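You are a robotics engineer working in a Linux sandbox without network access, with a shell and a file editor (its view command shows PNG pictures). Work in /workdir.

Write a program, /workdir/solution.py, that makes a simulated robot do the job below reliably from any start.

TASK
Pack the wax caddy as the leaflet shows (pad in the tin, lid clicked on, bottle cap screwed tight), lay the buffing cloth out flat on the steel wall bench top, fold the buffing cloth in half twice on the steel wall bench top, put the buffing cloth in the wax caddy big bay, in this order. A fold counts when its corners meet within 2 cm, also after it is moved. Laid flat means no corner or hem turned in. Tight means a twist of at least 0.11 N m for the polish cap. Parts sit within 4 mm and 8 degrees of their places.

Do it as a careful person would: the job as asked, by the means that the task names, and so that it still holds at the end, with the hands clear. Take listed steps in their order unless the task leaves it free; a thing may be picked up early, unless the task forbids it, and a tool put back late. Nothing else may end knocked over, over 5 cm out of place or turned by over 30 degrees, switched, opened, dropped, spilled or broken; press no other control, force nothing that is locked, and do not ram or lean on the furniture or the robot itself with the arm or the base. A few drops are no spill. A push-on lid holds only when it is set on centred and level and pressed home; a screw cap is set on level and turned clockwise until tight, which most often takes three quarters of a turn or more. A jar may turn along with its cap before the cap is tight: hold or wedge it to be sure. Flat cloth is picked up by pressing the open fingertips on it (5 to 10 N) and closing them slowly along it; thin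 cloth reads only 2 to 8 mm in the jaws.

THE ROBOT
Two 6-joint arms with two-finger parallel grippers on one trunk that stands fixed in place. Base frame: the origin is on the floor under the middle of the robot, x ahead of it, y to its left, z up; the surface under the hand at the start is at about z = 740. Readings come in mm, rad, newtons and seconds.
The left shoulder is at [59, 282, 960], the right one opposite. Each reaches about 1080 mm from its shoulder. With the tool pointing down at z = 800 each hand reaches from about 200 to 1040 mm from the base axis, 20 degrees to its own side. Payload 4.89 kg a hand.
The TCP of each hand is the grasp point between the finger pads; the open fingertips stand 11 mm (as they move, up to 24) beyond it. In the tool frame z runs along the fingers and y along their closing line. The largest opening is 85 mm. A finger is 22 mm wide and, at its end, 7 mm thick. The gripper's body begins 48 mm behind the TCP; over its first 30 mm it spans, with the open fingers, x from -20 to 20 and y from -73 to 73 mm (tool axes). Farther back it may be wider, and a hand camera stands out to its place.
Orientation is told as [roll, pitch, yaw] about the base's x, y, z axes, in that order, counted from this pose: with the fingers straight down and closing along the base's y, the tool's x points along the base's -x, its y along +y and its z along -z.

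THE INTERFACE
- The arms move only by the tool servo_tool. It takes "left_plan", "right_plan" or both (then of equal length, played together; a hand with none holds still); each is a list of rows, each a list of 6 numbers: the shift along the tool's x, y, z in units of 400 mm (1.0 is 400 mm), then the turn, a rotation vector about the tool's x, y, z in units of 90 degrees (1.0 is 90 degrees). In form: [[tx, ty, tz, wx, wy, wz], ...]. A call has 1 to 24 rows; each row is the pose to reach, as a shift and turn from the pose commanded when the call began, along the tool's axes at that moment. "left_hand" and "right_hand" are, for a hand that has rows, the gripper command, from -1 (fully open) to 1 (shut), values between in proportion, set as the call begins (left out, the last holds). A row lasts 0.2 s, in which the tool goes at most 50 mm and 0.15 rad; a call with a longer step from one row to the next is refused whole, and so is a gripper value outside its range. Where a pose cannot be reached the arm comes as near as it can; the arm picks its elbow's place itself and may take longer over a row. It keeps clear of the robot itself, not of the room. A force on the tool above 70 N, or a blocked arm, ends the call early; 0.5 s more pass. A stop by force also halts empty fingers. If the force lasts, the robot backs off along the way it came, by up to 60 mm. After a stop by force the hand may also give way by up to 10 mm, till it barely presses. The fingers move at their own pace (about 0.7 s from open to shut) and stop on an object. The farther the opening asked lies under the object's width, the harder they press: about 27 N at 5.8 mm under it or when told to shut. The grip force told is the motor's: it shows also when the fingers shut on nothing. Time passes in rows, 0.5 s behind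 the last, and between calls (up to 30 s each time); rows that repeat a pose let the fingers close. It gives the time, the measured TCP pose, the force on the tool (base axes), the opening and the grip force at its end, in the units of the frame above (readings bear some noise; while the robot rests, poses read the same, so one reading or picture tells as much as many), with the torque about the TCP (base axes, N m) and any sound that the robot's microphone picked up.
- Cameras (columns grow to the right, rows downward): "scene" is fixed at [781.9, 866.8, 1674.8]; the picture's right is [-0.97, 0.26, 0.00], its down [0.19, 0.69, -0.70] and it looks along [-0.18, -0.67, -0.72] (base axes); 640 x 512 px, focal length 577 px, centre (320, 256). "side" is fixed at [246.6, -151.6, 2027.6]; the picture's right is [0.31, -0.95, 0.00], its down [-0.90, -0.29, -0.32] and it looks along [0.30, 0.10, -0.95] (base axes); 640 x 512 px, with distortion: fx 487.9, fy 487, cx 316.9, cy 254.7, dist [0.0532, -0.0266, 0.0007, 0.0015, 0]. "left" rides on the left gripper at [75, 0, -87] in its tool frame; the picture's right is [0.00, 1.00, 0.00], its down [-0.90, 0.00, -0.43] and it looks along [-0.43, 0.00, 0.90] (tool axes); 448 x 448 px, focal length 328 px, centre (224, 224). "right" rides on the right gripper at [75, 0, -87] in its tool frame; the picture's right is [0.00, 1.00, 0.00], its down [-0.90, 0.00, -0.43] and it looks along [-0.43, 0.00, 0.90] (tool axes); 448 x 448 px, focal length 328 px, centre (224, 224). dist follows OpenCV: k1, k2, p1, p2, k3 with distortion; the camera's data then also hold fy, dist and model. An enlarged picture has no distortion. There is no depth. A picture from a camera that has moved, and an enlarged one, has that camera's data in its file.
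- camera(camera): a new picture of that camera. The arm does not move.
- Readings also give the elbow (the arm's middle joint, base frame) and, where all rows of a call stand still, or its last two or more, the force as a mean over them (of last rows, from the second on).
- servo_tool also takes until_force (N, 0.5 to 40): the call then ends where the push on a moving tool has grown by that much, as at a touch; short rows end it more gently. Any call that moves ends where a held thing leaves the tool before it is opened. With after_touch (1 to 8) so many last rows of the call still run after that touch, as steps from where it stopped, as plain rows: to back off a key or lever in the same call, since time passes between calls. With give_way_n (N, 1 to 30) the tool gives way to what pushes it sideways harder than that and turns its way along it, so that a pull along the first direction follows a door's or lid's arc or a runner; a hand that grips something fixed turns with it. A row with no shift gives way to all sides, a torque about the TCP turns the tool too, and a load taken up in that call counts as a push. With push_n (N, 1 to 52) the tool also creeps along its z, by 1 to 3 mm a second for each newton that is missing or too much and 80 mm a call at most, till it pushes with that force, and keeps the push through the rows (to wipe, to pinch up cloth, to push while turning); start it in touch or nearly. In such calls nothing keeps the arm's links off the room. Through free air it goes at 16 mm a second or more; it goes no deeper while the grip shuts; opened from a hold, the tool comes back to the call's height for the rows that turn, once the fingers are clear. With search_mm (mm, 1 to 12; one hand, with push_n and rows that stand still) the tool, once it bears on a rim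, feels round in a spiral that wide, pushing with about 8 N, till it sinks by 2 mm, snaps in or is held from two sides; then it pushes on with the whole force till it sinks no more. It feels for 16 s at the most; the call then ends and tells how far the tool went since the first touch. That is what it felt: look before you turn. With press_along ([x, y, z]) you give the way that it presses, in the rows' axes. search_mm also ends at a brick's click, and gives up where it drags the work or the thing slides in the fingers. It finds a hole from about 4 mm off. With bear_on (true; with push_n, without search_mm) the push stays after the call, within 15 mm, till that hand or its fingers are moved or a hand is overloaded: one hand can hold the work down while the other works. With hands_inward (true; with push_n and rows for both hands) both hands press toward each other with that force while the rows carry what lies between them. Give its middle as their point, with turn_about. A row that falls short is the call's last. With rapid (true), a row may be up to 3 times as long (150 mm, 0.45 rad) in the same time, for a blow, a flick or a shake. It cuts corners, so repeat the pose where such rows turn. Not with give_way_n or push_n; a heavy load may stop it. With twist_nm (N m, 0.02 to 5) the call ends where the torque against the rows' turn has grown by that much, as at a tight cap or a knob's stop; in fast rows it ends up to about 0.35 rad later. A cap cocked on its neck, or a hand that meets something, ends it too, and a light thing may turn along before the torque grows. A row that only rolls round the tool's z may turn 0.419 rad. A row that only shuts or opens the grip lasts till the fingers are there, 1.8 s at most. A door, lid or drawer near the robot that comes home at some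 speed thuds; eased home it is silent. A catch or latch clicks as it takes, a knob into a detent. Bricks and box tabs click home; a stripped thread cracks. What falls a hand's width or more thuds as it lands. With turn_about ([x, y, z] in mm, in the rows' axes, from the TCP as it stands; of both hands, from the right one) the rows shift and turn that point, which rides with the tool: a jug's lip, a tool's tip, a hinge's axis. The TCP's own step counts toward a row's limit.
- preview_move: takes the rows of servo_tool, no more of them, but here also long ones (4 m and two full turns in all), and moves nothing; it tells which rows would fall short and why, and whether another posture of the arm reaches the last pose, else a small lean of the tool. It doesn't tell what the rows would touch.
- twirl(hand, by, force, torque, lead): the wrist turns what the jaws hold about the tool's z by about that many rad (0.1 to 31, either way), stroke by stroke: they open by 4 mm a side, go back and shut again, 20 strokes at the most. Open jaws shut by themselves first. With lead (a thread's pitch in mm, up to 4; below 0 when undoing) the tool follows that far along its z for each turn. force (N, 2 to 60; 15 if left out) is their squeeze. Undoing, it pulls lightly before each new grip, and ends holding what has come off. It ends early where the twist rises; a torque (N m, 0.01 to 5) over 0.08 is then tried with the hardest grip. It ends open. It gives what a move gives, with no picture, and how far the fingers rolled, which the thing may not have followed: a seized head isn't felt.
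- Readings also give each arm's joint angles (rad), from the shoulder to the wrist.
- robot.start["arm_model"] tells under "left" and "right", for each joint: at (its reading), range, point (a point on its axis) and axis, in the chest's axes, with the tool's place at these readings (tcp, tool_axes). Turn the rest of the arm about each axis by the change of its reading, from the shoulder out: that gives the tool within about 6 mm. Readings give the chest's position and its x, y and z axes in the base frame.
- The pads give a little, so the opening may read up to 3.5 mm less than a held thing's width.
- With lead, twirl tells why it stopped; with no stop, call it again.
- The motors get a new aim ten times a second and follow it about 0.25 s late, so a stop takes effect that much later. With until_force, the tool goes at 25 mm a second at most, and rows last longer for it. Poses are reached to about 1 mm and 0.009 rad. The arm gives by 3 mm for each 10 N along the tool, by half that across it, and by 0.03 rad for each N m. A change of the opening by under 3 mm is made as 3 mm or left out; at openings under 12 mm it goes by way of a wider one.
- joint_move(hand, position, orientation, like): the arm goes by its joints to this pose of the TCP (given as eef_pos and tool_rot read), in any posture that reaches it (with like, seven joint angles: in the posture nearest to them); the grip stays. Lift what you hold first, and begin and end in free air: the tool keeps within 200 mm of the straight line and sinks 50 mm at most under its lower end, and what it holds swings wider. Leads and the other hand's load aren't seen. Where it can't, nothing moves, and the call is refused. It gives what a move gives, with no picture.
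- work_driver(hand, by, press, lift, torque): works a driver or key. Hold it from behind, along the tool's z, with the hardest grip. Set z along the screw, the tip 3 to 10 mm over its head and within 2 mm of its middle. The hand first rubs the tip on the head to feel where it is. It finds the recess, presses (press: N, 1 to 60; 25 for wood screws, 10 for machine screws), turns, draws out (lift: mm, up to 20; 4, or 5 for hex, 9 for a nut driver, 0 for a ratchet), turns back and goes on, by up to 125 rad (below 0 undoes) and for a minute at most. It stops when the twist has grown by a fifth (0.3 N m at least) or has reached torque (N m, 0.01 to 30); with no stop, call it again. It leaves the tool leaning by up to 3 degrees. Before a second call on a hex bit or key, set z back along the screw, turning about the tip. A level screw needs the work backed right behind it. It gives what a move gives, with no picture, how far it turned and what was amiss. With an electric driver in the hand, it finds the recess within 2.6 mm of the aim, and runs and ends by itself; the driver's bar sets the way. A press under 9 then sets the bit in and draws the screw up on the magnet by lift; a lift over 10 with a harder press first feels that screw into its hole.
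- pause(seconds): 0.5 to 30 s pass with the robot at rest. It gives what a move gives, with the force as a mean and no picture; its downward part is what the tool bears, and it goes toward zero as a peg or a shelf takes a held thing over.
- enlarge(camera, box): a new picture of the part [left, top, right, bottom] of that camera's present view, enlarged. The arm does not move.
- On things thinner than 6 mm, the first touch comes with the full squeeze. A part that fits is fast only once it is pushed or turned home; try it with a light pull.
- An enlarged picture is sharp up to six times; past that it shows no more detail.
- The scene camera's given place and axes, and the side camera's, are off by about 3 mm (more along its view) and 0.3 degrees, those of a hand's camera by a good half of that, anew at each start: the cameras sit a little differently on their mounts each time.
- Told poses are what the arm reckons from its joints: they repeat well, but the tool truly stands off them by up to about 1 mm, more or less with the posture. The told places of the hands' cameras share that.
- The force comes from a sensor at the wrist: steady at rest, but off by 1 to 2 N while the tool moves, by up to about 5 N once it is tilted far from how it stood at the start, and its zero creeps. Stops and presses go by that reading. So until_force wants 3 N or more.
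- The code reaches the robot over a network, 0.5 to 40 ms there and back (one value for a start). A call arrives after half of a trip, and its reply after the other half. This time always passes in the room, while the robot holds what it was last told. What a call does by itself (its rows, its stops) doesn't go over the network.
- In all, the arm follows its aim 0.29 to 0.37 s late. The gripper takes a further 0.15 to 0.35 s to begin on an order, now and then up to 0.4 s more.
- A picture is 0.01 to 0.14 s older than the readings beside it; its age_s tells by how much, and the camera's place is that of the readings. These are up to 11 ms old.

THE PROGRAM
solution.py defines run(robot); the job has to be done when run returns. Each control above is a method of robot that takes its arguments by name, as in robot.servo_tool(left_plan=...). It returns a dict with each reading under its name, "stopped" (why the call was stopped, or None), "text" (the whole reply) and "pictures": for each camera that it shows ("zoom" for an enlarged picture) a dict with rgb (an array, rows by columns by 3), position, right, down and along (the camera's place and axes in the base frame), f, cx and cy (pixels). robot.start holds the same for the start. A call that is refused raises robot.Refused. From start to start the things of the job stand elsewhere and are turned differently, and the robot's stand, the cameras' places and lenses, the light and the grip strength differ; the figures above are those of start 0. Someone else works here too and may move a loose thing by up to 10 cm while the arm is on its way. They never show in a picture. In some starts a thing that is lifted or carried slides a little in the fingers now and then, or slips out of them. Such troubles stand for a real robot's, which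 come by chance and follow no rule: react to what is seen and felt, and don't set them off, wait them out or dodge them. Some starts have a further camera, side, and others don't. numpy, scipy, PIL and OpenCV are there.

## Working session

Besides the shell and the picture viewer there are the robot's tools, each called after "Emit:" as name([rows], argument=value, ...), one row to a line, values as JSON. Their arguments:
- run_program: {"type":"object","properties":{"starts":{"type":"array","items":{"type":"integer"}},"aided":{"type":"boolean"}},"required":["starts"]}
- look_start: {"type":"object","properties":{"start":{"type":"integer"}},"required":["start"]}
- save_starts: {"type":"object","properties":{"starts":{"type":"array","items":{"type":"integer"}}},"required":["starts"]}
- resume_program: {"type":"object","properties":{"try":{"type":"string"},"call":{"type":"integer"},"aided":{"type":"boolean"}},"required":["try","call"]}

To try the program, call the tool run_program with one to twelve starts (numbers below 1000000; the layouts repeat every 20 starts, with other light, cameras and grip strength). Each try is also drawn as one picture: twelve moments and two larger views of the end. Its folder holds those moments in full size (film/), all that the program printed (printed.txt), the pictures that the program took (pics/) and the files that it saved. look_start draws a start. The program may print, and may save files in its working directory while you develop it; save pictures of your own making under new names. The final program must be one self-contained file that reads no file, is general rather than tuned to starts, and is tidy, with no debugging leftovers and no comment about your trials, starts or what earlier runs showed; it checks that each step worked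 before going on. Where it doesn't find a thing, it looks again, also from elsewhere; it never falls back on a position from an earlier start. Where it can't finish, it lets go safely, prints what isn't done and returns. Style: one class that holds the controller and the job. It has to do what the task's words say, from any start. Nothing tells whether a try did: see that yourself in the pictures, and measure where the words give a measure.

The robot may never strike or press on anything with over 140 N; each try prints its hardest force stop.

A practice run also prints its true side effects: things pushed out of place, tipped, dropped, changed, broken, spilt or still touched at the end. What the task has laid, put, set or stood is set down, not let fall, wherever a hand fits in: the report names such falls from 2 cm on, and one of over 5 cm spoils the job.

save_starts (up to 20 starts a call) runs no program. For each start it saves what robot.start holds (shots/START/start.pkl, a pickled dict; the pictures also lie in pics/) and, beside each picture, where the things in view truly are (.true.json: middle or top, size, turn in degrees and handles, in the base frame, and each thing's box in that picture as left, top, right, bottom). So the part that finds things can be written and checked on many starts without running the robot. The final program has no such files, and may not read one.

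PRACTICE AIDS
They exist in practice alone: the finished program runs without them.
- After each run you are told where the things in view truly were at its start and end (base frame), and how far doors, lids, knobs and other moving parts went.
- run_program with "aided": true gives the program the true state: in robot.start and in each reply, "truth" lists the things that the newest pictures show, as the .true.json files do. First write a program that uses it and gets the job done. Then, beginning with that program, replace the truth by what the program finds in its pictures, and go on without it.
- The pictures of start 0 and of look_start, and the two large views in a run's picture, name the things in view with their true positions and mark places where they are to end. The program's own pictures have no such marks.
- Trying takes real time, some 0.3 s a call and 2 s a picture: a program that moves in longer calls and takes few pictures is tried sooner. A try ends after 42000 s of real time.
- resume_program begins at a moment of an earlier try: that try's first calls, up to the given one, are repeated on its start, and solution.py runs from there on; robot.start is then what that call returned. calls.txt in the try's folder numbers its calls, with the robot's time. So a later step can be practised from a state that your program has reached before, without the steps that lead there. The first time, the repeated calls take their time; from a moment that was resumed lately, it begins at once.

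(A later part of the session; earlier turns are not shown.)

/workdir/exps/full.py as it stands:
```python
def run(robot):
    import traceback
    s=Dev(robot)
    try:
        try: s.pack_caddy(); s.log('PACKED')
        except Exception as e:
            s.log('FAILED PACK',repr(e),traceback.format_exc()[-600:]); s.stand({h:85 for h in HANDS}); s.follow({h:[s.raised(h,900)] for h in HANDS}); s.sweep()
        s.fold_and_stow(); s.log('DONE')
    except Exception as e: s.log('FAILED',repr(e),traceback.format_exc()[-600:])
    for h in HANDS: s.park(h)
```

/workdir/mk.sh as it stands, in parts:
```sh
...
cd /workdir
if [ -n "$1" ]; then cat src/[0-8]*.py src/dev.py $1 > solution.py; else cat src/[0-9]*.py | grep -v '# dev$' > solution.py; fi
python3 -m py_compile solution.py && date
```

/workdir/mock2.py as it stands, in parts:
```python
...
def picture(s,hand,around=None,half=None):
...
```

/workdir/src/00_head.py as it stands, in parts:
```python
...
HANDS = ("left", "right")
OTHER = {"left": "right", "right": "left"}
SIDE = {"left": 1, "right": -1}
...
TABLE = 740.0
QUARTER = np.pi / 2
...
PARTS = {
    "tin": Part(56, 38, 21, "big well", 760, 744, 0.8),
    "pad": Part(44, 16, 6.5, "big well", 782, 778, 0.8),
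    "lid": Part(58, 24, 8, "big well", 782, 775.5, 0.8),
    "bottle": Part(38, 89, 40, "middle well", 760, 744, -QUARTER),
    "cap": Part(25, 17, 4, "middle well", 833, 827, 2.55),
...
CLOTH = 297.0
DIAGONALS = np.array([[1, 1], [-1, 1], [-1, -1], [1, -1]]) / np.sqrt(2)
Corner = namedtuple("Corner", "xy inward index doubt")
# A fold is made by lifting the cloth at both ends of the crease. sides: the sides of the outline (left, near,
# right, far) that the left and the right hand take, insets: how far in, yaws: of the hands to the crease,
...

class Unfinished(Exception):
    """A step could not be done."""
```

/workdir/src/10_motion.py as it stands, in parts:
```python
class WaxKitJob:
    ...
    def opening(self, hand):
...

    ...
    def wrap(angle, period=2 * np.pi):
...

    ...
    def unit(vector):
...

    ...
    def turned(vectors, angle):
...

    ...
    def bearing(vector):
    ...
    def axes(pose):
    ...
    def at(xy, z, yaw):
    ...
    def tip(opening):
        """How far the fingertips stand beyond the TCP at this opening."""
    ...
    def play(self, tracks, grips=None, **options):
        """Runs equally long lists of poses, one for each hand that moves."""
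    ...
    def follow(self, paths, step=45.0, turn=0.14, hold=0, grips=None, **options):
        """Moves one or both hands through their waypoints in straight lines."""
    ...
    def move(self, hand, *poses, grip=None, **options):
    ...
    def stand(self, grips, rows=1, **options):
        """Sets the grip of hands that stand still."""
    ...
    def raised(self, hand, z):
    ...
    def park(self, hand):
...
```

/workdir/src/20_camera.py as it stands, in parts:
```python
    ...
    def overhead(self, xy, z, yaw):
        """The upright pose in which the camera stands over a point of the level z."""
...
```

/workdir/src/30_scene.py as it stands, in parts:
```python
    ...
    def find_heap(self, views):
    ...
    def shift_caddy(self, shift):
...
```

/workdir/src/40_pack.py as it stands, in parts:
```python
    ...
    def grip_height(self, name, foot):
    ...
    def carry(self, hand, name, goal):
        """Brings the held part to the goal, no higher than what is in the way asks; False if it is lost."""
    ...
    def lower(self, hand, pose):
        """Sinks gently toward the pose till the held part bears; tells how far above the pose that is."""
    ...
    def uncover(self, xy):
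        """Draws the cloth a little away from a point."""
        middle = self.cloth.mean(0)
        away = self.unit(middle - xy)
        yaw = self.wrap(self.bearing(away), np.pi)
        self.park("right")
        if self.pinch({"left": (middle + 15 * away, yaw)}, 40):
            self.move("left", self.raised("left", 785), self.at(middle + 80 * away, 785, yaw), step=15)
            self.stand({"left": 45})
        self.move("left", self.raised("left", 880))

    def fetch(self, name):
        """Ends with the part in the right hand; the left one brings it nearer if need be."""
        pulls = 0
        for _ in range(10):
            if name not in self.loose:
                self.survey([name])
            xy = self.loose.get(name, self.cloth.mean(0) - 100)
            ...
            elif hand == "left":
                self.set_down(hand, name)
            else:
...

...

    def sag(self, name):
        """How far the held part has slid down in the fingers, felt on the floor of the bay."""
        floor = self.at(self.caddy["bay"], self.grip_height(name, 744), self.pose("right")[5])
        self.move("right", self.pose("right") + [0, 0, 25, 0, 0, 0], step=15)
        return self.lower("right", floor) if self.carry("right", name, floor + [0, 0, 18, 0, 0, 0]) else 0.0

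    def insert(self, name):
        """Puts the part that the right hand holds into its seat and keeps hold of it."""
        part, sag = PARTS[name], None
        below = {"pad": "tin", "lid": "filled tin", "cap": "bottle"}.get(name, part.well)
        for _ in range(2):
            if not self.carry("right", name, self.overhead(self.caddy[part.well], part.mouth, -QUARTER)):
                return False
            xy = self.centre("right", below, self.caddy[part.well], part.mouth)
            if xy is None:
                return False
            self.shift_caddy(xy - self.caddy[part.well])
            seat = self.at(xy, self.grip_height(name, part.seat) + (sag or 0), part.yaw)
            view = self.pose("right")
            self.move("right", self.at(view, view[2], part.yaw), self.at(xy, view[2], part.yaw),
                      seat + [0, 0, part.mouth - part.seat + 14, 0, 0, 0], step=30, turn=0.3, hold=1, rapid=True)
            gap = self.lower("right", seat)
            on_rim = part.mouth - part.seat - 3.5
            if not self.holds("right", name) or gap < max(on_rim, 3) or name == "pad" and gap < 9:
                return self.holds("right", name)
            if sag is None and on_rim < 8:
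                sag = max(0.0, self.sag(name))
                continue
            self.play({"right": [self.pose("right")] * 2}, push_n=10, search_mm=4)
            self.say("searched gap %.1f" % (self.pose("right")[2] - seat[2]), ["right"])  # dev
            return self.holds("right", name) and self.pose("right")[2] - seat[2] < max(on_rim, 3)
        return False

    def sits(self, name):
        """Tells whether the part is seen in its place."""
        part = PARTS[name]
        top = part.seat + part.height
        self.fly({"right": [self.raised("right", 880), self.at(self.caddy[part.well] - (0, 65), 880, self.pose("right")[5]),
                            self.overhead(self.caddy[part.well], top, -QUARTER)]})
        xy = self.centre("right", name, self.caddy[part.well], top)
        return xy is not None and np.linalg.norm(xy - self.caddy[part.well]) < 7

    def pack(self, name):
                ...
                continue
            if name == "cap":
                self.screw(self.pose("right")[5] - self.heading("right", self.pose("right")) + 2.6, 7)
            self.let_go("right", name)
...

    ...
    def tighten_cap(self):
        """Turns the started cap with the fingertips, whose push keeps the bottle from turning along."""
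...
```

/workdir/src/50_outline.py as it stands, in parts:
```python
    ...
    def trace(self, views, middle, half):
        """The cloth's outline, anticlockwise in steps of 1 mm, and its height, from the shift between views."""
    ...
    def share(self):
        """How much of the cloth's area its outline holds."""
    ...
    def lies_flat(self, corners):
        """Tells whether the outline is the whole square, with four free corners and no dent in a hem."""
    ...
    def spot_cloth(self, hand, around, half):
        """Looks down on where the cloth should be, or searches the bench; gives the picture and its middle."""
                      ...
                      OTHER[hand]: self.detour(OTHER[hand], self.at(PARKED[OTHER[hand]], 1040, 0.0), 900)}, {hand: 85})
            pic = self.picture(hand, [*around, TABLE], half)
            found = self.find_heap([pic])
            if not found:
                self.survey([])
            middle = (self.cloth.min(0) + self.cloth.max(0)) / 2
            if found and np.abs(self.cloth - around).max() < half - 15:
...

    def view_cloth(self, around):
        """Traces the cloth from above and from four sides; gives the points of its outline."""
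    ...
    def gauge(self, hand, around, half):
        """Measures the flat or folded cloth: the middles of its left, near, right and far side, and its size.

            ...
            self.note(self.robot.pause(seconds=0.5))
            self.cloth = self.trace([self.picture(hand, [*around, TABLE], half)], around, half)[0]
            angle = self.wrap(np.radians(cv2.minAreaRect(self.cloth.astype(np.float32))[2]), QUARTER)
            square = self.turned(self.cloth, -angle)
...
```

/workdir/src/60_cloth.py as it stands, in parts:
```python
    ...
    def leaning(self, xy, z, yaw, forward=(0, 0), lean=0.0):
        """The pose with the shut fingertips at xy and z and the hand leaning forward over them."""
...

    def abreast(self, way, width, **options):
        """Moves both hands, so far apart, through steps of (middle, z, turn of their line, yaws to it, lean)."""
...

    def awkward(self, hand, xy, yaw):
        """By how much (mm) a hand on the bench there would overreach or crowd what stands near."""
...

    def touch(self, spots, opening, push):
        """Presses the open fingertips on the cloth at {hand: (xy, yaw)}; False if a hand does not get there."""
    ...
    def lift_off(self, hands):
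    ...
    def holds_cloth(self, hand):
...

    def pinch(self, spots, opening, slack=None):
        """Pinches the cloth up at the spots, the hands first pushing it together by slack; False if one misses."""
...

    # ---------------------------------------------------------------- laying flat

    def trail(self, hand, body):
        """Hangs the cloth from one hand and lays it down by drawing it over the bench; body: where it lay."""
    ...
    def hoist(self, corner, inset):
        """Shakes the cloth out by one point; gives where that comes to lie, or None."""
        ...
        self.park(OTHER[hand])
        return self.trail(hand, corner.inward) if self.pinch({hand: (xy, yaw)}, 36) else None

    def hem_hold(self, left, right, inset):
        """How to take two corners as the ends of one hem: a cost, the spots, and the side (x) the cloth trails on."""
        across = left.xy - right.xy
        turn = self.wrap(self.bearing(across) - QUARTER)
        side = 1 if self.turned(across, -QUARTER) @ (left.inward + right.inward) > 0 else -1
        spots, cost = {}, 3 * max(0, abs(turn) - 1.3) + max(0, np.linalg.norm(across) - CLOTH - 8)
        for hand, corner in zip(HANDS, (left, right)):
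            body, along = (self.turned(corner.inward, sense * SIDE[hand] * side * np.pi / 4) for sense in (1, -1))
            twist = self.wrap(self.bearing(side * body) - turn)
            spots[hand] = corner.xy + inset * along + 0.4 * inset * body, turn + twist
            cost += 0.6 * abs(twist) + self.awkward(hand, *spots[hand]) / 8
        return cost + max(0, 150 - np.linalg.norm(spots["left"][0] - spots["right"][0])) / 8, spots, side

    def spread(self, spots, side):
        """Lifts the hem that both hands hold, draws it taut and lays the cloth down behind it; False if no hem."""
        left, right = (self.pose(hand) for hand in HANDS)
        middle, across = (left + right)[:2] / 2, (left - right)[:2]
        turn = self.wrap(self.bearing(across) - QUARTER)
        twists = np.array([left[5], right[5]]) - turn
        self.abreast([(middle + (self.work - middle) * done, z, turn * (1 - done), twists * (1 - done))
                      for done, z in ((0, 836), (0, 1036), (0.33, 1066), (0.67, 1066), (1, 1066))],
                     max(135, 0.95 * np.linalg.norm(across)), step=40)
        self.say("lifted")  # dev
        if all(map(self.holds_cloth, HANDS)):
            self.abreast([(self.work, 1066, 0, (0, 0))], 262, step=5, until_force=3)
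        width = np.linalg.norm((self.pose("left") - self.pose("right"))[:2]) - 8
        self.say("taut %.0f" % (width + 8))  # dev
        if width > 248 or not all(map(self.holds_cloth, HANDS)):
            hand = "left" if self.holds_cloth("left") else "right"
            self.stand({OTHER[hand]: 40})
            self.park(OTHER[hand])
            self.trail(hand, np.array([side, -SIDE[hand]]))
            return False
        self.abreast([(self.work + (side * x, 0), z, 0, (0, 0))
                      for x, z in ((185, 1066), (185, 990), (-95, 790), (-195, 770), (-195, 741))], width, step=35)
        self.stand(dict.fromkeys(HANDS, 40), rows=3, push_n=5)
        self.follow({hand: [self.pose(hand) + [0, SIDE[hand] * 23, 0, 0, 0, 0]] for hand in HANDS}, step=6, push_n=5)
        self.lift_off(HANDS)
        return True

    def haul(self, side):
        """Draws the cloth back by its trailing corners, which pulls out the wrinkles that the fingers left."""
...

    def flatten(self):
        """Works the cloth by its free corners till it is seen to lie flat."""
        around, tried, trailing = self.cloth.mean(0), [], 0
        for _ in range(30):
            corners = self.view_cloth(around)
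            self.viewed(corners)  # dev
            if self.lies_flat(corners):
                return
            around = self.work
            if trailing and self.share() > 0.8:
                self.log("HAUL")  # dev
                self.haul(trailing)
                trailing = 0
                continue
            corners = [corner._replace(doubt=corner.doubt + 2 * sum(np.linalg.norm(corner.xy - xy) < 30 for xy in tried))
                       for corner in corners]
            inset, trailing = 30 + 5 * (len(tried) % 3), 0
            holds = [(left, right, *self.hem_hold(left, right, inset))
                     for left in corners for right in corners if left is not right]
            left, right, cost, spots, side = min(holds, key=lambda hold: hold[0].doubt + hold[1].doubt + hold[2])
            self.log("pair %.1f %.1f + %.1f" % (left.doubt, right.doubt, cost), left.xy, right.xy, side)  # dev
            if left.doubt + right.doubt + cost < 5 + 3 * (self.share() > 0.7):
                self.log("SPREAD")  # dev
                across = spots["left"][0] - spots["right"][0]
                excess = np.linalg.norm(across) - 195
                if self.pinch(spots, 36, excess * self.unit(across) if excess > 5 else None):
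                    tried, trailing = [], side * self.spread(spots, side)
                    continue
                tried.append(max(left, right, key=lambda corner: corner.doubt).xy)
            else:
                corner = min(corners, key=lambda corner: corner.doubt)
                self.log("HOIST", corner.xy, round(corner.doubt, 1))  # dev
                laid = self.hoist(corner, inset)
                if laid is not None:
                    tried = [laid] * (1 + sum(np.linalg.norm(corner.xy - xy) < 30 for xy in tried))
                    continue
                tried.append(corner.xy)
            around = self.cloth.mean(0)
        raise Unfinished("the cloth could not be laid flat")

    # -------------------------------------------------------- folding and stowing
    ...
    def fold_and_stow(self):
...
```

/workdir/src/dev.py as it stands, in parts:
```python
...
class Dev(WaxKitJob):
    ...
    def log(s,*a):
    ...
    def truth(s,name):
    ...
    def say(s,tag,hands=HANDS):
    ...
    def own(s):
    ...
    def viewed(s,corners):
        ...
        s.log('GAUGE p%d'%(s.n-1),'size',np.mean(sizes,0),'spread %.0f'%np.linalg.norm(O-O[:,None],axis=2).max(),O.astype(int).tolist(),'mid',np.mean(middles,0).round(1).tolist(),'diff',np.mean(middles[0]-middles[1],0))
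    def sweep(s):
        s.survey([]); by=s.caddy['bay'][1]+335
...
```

```bash
cd /workdir; cp -r src v/src_run019 2>/dev/null; python3 - <<'E'
import re
def sub(path,old,new):
    s=open(path).read(); assert s.count(old)==1,(path,old[:50],s.count(old)); open(path,'w').write(s.replace(old,new))
def cut(path,a,b,new):
    s=open(path).read(); i=s.index(a); j=s.index(b,i) if b else len(s); open(path,'w').write(s[:i]+new+s[j:])
# ---- head
cut('src/00_head.py','# A fold is made','class Unfinished','''PINCH = 36.0
# A fold is made by lifting the cloth at both ends of the crease. sides: the sides of the outline (left, near,
# right, far) that the left and the right hand take, insets: how far in, yaws: of the hands to the crease,
# turn: the crease's angle to the y axis, forward: the way in which the cloth is laid, lean: of the hands then,
# size and leeway: of the outline that it must give.
Fold = namedtuple("Fold", "layers sides insets yaws turn forward lean size leeway")
FOLDS = (
    Fold(1, (3, 1), (12, 12), (QUARTER, QUARTER), -QUARTER, np.array([0.0, -1.0]), 0.4, (302, 151), 7),
    Fold(2, (0, 2), (16, 8), (-QUARTER, QUARTER), 0.0, np.array([-1.0, 0.0]), 0.8, (154, 155), 13),
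)


''')
# ---- pack
cut('src/40_pack.py','    def sag(self','    def sits(','''    def sag(self, name):
        """How far the held part has slid down in the fingers, felt on the floor of the bay."""
        floor = self.at(self.caddy["bay"], self.grip_height(name, 744), self.pose("right")[5])
        if not self.carry("right", name, floor + [0, 0, 18, 0, 0, 0]):
            return 0.0
        sag = self.lower("right", floor)
        self.move("right", self.pose("right") + [0, 0, 25, 0, 0, 0], step=15)
        return max(0.0, sag)

    def insert(self, name):
        """Puts the part that the right hand holds into its seat and keeps hold of it."""
        part = PARTS[name]
        below = {"pad": "tin", "lid": "filled tin", "cap": "bottle"}.get(name, part.well)
        depth = part.mouth - part.seat
        sag, seated = (self.sag(name), 3) if name in ("lid", "cap") else (0, max(9, depth - 3.5))
        for _ in range(2):
            if not (self.holds("right", name)
                    and self.carry("right", name, self.overhead(self.caddy[part.well], part.mouth, -QUARTER))):
                return False
            xy = self.centre("right", below, self.caddy[part.well], part.mouth)
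            if xy is None:
                return False
            self.shift_caddy(xy - self.caddy[part.well])
            seat = self.at(xy, self.grip_height(name, part.seat) + sag, part.yaw)
            view = self.pose("right")
            self.move("right", self.at(view, view[2], part.yaw), self.at(xy, view[2], part.yaw),
                      seat + [0, 0, depth + 14, 0, 0, 0], step=30, turn=0.3, hold=1, rapid=True)
            gap = self.lower("right", seat)
            if gap < seated or not self.holds("right", name):
                return self.holds("right", name)
            self.play({"right": [self.pose("right")] * 2}, push_n=10, search_mm=4)
            self.say("searched gap %.1f" % (self.pose("right")[2] - seat[2]), ["right"])  # dev
            if self.pose("right")[2] - seat[2] < np.clip(gap - depth + 5, 3, seated):
                return self.holds("right", name)
            if name == "cap":
                self.move("right", self.pose("right") + [0, 0, 1, 0, 0, 0.2])
            self.move("right", self.raised("right", seat[2] + depth + 20), step=8)
        return False

''')
sub('src/40_pack.py','''                    self.move("right", self.pose("right") + [0, 0, 25, 0, 0, 0], step=15)
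                    self.set_down''','''                    self.set_down''')
sub('src/40_pack.py','(middle + 15 * away, yaw)}, 40):','(middle + 15 * away, yaw)}):')
sub('src/40_pack.py','''            if name == "cap":
                self.tighten_cap()''','''            if name == "cap":
                self.tighten_cap()''')
# ---- outline
sub('src/50_outline.py','''            self.cloth = self.trace([self.picture(hand, [*around, TABLE], half)], around, half)[0]
''','''            pic = self.picture(hand, [*around, TABLE], half)
            if not self.find_heap([pic]):
                return None, np.zeros(2)
            self.cloth = self.trace([pic], around, half)[0]
''')
# ---- cloth
P='src/60_cloth.py'
cut(P,'    def abreast(','    def awkward(','''    def abreast(self, way, width, deeper=0.0, **options):
        """Moves both hands, so far apart, through steps of (middle, z, turn of their line, yaws to it, lean).

        deeper: by how much the left hand holds the cloth deeper than the right one."""
        paths = {hand: [self.leaning(middle + self.turned([0, SIDE[hand] * width / 2], turn), z, turn + yaws[index], *lean)
                        for middle, z, turn, yaws, *lean in way] for index, hand in enumerate(HANDS)}
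        for pose in paths["left"]:
            pose[:3] += deeper * self.axes(pose)[:, 2]
        return self.follow(paths, **options)

    @staticmethod
    def elbow_room(turn):
        """How near the hands may come to each other when their line is turned so far from the y axis."""
        return 135 + 70 * np.sin(turn) ** 2

''')
cut(P,'    def pinch(','    # ---------------------------------------------------------------- laying flat','''    def pinch(self, spots, slack=None):
        """Pinches the cloth up at the spots, the hands first pushing it together by slack; False if one misses."""
        self.log("spots", {h: (xy.round(), round(float(np.degrees(y)))) for h, (xy, y) in spots.items()})  # dev
        if not self.touch(spots, PINCH, 7):
            return False
        if slack is not None:
            self.follow({hand: [self.pose(hand) - [*(SIDE[hand] * slack / 2), 0, 0, 0, 0]] for hand in HANDS},
                        step=6, push_n=7)
        self.stand(dict.fromkeys(spots, 0), rows=2, push_n=7)
        self.say("shut", spots)  # dev
        if all(map(self.holds_cloth, spots)):
            return True
        self.unpinch(spots)
        return False

    def unpinch(self, hands):
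        """Opens the pressing fingertips, which smooths out what they gathered, and lifts them off."""
        self.stand(dict.fromkeys(hands, PINCH + 6), rows=3, push_n=5)
        self.lift_off(hands)

''')
sub(P,'self.pinch({hand: (xy, yaw)}, 36)','self.pinch({hand: (xy, yaw)})')
cut(P,'    def hem_hold(','    def haul(','''    def hem_hold(self, left, right, inset):
        """How to take two corners as the ends of one hem: a cost, the spots, and the side (x) the cloth lies on."""
        across = left.xy - right.xy
        turn = self.wrap(self.bearing(across) - QUARTER)
        side = 1 if self.turned(across, -QUARTER) @ (left.inward + right.inward) > 0 else -1
        spots, cost = {}, 3 * max(0, abs(turn) - 1.3) + max(0, np.linalg.norm(across) - CLOTH - 8)
        for hand, corner in zip(HANDS, (left, right)):
            body, along = (self.turned(corner.inward, sense * SIDE[hand] * side * np.pi / 4) for sense in (1, -1))
            twist = self.wrap(self.bearing(side * body) - turn)
            spots[hand] = corner.xy + inset * along + 0.4 * inset * body, turn + twist
            cost += 0.6 * abs(twist) + self.awkward(hand, *spots[hand]) / 8
        crowding = self.elbow_room(turn) + 10 - np.linalg.norm(spots["left"][0] - spots["right"][0])
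        return cost + max(0, crowding) / 6, spots, side

    def take_hem(self, spots):
        """Pinches a hem at both spots, lifts it and draws it taut; gives its width, or None if it is no hem."""
        across = spots["left"][0] - spots["right"][0]
        turn = self.wrap(self.bearing(across) - QUARTER)
        excess = np.linalg.norm(across) - max(195, self.elbow_room(turn) + 5)
        if not self.pinch(spots, excess * self.unit(across) if excess > 5 else None):
            return None
        left, right = (self.pose(hand) for hand in HANDS)
        middle, twists = (left + right)[:2] / 2, np.array([left[5], right[5]]) - turn
        way = [(middle + (self.work - middle) * done, z, turn * (1 - done), twists * (1 - done))
               for done, z in ((0, 836), (0, 1036), (0.33, 1066), (0.67, 1066), (1, 1066))]
        self.abreast(way, max(self.elbow_room(turn), 0.95 * np.linalg.norm((left - right)[:2])), step=40)
        self.say("lifted")  # dev
        if self.pose("left")[2] < 800:
            self.unpinch(HANDS)
            return None
        if all(map(self.holds_cloth, HANDS)) and not self.state["stopped"]:
            self.abreast(way[-1:], 262, step=5, until_force=3)
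            width = np.linalg.norm((self.pose("left") - self.pose("right"))[:2]) - 8
            self.say("taut %.0f" % (width + 8))  # dev
            if width < 248 and all(map(self.holds_cloth, HANDS)):
                return width
        hand = "left" if self.holds_cloth("left") else "right"
        self.stand({OTHER[hand]: 40})
        self.park(OTHER[hand])
        self.trail(hand, self.work - self.pose(hand)[:2])
        return None

    def spread(self, width, side, turned_over):
        """Lays the hanging cloth down so that it trails behind the held hem on this side (x)."""
        self.abreast([(self.work + (side * x, 0), z, 0, (0, 0))
                      for x, z in ((190, 1066), (170, 1010), (-95, 790), (-195, 770), (-195, 741 + 14 * turned_over))],
                     width, step=35)
        if turned_over:
            self.stand(dict.fromkeys(HANDS, 40))
        else:
            self.stand(dict.fromkeys(HANDS, 40), rows=3, push_n=5)
            self.follow({hand: [self.pose(hand) + [0, SIDE[hand] * 23, 0, 0, 0, 0]] for hand in HANDS}, step=6, push_n=5)
        self.lift_off(HANDS)

''')
cut(P,'    def flatten(',None,'''    def flatten(self):
        """Works the cloth by its free corners till it is seen to lie flat.

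        Corners that still lie tucked under after the cloth was spread are freed by turning it over."""
        around, tried, trailing, last = self.cloth.mean(0), [], 0, None
        for _ in range(self.ROUNDS):
            corners = self.view_cloth(around)
            self.viewed(corners)  # dev
            if self.lies_flat(corners):
                return
            around = self.work
            if last == "spread" and self.share() > 0.85 and sum(corner.doubt < 4 for corner in corners) > 3:
                self.log("HAUL")  # dev
                self.haul(trailing)
                last = "hauled"
                continue
            corners = [corner._replace(doubt=corner.doubt + 2 * sum(np.linalg.norm(corner.xy - xy) < 30 for xy in tried))
                       for corner in corners]
            inset = 30 + 5 * (len(tried) % 3)
            holds = [(left, right, *self.hem_hold(left, right, inset))
                     for left in corners for right in corners if left is not right]
            left, right, cost, spots, side = min(holds, key=lambda hold: hold[0].doubt + hold[1].doubt + hold[2])
            self.log("pair %.1f %.1f + %.1f" % (left.doubt, right.doubt, cost), left.xy, right.xy, side)  # dev
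            if left.doubt + right.doubt + cost < 5 + 3 * (self.share() > 0.7):
                turn_over = last in ("spread", "hauled") and any(
                    trailing * (corner.xy - self.cloth.mean(0))[0] < 0 for corner in (left, right))
                self.log("FLIP" if turn_over else "SPREAD")  # dev
                width = self.take_hem(spots)
                if width:
                    tried, trailing, last = [], -side if turn_over else side, "turned over" if turn_over else "spread"
                    self.spread(width, trailing, turn_over)
                    continue
                tried.append(max(left, right, key=lambda corner: corner.doubt).xy)
            else:
                corner = min(corners, key=lambda corner: corner.doubt)
                self.log("HOIST", corner.xy, round(corner.doubt, 1))  # dev
                laid = self.hoist(corner, inset)
                if laid is not None:
                    tried, last = [laid] * (1 + sum(np.linalg.norm(corner.xy - xy) < 30 for xy in tried)), None
                    continue
                tried.append(corner.xy)
            around = self.cloth.mean(0)
        raise Unfinished("the cloth could not be laid flat")

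    # -------------------------------------------------------- folding and stowing

    def regrip(self, xy, yaw):
        """Raises the pinched crease to a ridge and takes that deeper with the left hand, so that both layers
        are held; gives how much deeper."""
        for rise in (28, 10, 10):
            self.follow({hand: [self.pose(hand) + [0, 0, rise, 0, 0, 0]] for hand in HANDS}, step=12)
            self.peek("raised")  # dev
            self.stand({"left": 50})
            self.move("left", self.at(xy, TABLE + 10 + self.tip(0), yaw), step=12)
            self.stand({"left": 0})
            self.peek("regripped")  # dev
            if self.opening("left") > 3.05:
                break
        return self.pose("right")[2] - self.pose("left")[2]

    def fold(self, fold, middles):
        """Lifts the cloth at the crease till both halves hang, and lays them down by drawing them forward."""
        left, right = middles[list(fold.sides)]
        along = self.unit(left - right)
        turn = self.wrap(self.bearing(along) - QUARTER)
        ends = left - fold.insets[0] * along, right + fold.insets[1] * along
        spots = {hand: (xy, turn + yaw) for hand, xy, yaw in zip(HANDS, ends, fold.yaws)}
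        if not self.pinch(spots):
            return False
        deeper = self.regrip(*spots["left"]) if fold.layers > 1 else 0.0
        hang, low = (CLOTH - PINCH) / 2, deeper * np.cos(fold.lean)
        last = self.work + (CLOTH / 4 - PINCH / 2) * fold.forward
        way = [(np.mean(ends, 0), TABLE + hang + 25, turn, fold.yaws)]
        way += [(last - back * fold.forward, TABLE + z, fold.turn, fold.yaws, fold.forward, lean * fold.lean)
                for back, z, lean in ((hang + 110, hang + 25, 0), (hang + 85, hang - 5, 0),
                                      (hang - 20, 0.4 * hang + low / 2, 0.7), (25, 25 + low, 1), (0, 10 + low, 1))]
        self.abreast(way[:2], np.linalg.norm(ends[0] - ends[1]) + 1, deeper, step=25); way = way[2:]; self.peek("hung")  # dev
        self.abreast(way, np.linalg.norm(ends[0] - ends[1]) + 1, deeper, step=25)
        self.say("folded"); self.peek("laid")  # dev
        self.stand(dict.fromkeys(HANDS, 24))
        back_off = (deeper + 22) * np.array([*(np.sin(fold.lean) * fold.forward), np.cos(fold.lean), 0, 0, 0])
        self.follow({hand: [self.pose(hand) + back_off + [0, 0, up, 0, 0, 0] for up in (0, 60)] for hand in HANDS}, step=20)
        return True

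    def fold_twice(self):
        """Folds the flat cloth; gives the middles of its sides, or None if a fold does not measure right."""
        middles, _ = self.gauge("left", self.cloth.mean(0), 210)
        for fold, hand, half in zip(FOLDS, HANDS, (210, 140)):
            for _ in range(3):
                if middles is None or self.fold(fold, middles):
                    break
                middles, _ = self.gauge("left", self.cloth.mean(0), 210)
            middles, size = self.gauge(hand, self.work, half)
            if np.abs(size - fold.size).max() > fold.leeway:
                return None
        return middles

    def stow(self, middles, heel):
        """Takes the folded cloth by the corner where all its layers join, the one nearest to heel, and draws it
        cornerwise over the caddy's rim into the bay; gives where that corner then is."""
        centre = middles.mean(0)
        heel = min(middles + np.roll(middles, 1, 0) - centre, key=lambda xy: np.linalg.norm(xy - heel))
        ahead, forward = self.unit(heel - centre), DIAGONALS[3]
        start, end = heel - 34 * ahead, self.caddy["bay"] + 64 * forward
        if not self.pinch({"right": (start, self.bearing(-ahead))}):
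            return heel
        turns = [start, end - np.clip((end - start) @ forward, 0, 330) * forward, end]
        tail, way = centre, [self.leaning(start, TABLE + 20, self.bearing(-ahead))]
        for first, second in zip(turns, turns[1:]):
            for xy in np.linspace(first, second, int(np.linalg.norm(second - first) / 20) + 2)[1:]:
                tail = xy + 70 * self.unit(tail - xy)
                z = np.interp(np.linalg.norm(xy - end), (0, 60, 260, 330), (760, 800, 800, 760))
                way.append(self.leaning(xy, z, self.bearing(tail - xy)))
        self.move("right", *way, self.leaning(end, 750, way[-1][5]), step=25)
        self.say("in bay", ["right"])  # dev
        heel = self.pose("right")[:2] + 34 * forward
        self.unpinch(["right"])
        return heel

    def fold_cloth(self):
        """Lays the cloth flat and folds it, anew if a fold goes wrong; gives the middles of its sides."""
        self.work = np.array([min(760, self.leaflet[:, 0].min() - 45) - 195, max(self.caddy["bay"][1] + 380, 10)])
        for _ in range(self.REFOLDS):
            self.flatten()
            middles = self.fold_twice()
            if middles is not None:
                return middles
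            self.log("REFOLD")  # dev
        raise Unfinished("the cloth's corners would not meet")

    def stow_cloth(self, middles):
        heel = middles.mean(0) + 100 * sum(fold.forward for fold in FOLDS)
        for _ in range(3):
            heel = self.stow(middles, heel)
            middles, size = self.gauge("right", self.spot_cloth("right", heel, 310)[1], 140)
            if middles is None or size.max() > 180:
                break
            if np.abs(self.cloth - self.caddy["bay"]).max() < 108:
                return
        raise Unfinished("the cloth does not lie folded in the bay")
''')
sub('src/dev.py',"    def sweep(s):","""    ROUNDS=14; REFOLDS=2
    def peek(s,name):
        s.picture('left',s.pose('left')[:3]+[0,14,-20],48); s.say(name); O=s.own()
        if O is not None and s.truth('buffing cloth'): s.log('  ',name,O.astype(int).tolist(),s.T['buffing cloth']['top_z'])
    def sweep(s):""")
sub('exps/full.py',"s.fold_and_stow();","s.stow_cloth(s.fold_cloth());")
E
cat mock2.py | head -70
```

```text
"""smoke test: mock robot, vision of parts by truth, cloth pictures replayed from run 014"""
import sys,inspect,random
src=open('/workdir/mock.py').read().split("os.makedirs")[0]; exec(src)
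sys.path.insert(0,'/workdir'); from off import load,TRUE
os.makedirs('/tmp/mock',exist_ok=True); os.chdir('/tmp/mock'); os.system('rm -f *')
ns=runpy.run_path('/workdir/solution.py'); J=ns['WaxKitJob']; g=J.pose.__globals__
r=Robot(0); T={t['name']:t for t in r.st['truth']}
SEQ=sys.argv[1].split(',') if len(sys.argv)>1 else ['0/a0','0/b','0/c0','0/d0','1/c1','1/c2','1/d2']; GS=['1/d2','1/f1','1/f2','1/f3']; st={'v':-1,'i':0,'g':-1}
def picture(s,hand,around=None,half=None):
    fn=[f.function for f in inspect.stack()[1:4]]
    if 'spot_cloth' in fn: st['v']+=1; st['i']=0
    if 'spot_cloth' in fn or 'view_cloth' in fn:
        st['i']+=1; return load('/workdir/runs/014_start%s_%d'%(SEQ[min(st['v'],len(SEQ)-1)],st['i']-1))
    if 'gauge' in fn: st['g']+=1; return load('/workdir/runs/014_start%s_0'%GS[min(3,st['g']//2)])
    return load('/workdir/runs/014_start0/a0_0')
J.picture=picture
def survey(s,names):
    c=np.array(T['wax caddy']['centre'][:2]); s.caddy={k:c+v for k,v in g['CADDY'].items()}
    L=T['leaflet']; s.leaflet=np.array(L['centre'][:2])+s.turned([[-96.5,-210],[-96.5,210]],np.radians(L['yaw']+90))
    C=np.array(T['buffing cloth']['corners'])[:,:2]; s.cloth=np.vstack([np.linspace(C[i],C[(i+1)%4],150) for i in range(4)])
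    for n in names: s.loose[n]=np.array(T[TRUE[n]]['centre'][:2])
J.survey=survey
def fit(s,pic,name,xy,z): s.last=1; return np.array([*xy,10.])
J.fit_circle=fit
J.find_part=lambda s,v,n,lo,hi:np.array(T[TRUE[n]]['centre'][:2])
_so=r.servo_tool
def servo(**k):
    if k.get('until_force')==3: k={a:([[v*.3 for v in row] for row in b] if a.endswith('plan') else b) for a,b in k.items()}
    o=_so(**k)
    if k.get('push_n')==48: o['right_wrist_torque']=[0,0,.2]; 
    if k.get('push_n')==30: o['text']='heard: snap'
    return o
r.servo_tool=servo
ns['run'](r); print('mock ok',r.n,'calls',round(r.st['t']),'s')
```

```bash
cd /workdir && wc -l src/*.py && cat mk.sh && cat exps/full.py
```

```text
   57 src/00_head.py
  162 src/10_motion.py
   75 src/20_camera.py
  157 src/30_scene.py
  285 src/40_pack.py
  108 src/50_outline.py
  300 src/60_cloth.py
   58 src/dev.py
 1202 total
#!/bin/bash
cd /workdir
if [ -n "$1" ]; then cat src/[0-8]*.py src/dev.py $1 > solution.py; else cat src/[0-9]*.py | grep -v '# dev$' > solution.py; fi
python3 -m py_compile solution.py && date
def run(robot):
    import traceback
    s=Dev(robot)
    try:
        try: s.pack_caddy(); s.log('PACKED')
        except Exception as e:
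            s.log('FAILED PACK',repr(e),traceback.format_exc()[-600:]); s.stand({h:85 for h in HANDS}); s.follow({h:[s.raised(h,900)] for h in HANDS}); s.sweep()
        s.stow_cloth(s.fold_cloth()); s.log('DONE')
    except Exception as e: s.log('FAILED',repr(e),traceback.format_exc()[-600:])
    for h in HANDS: s.park(h)
```

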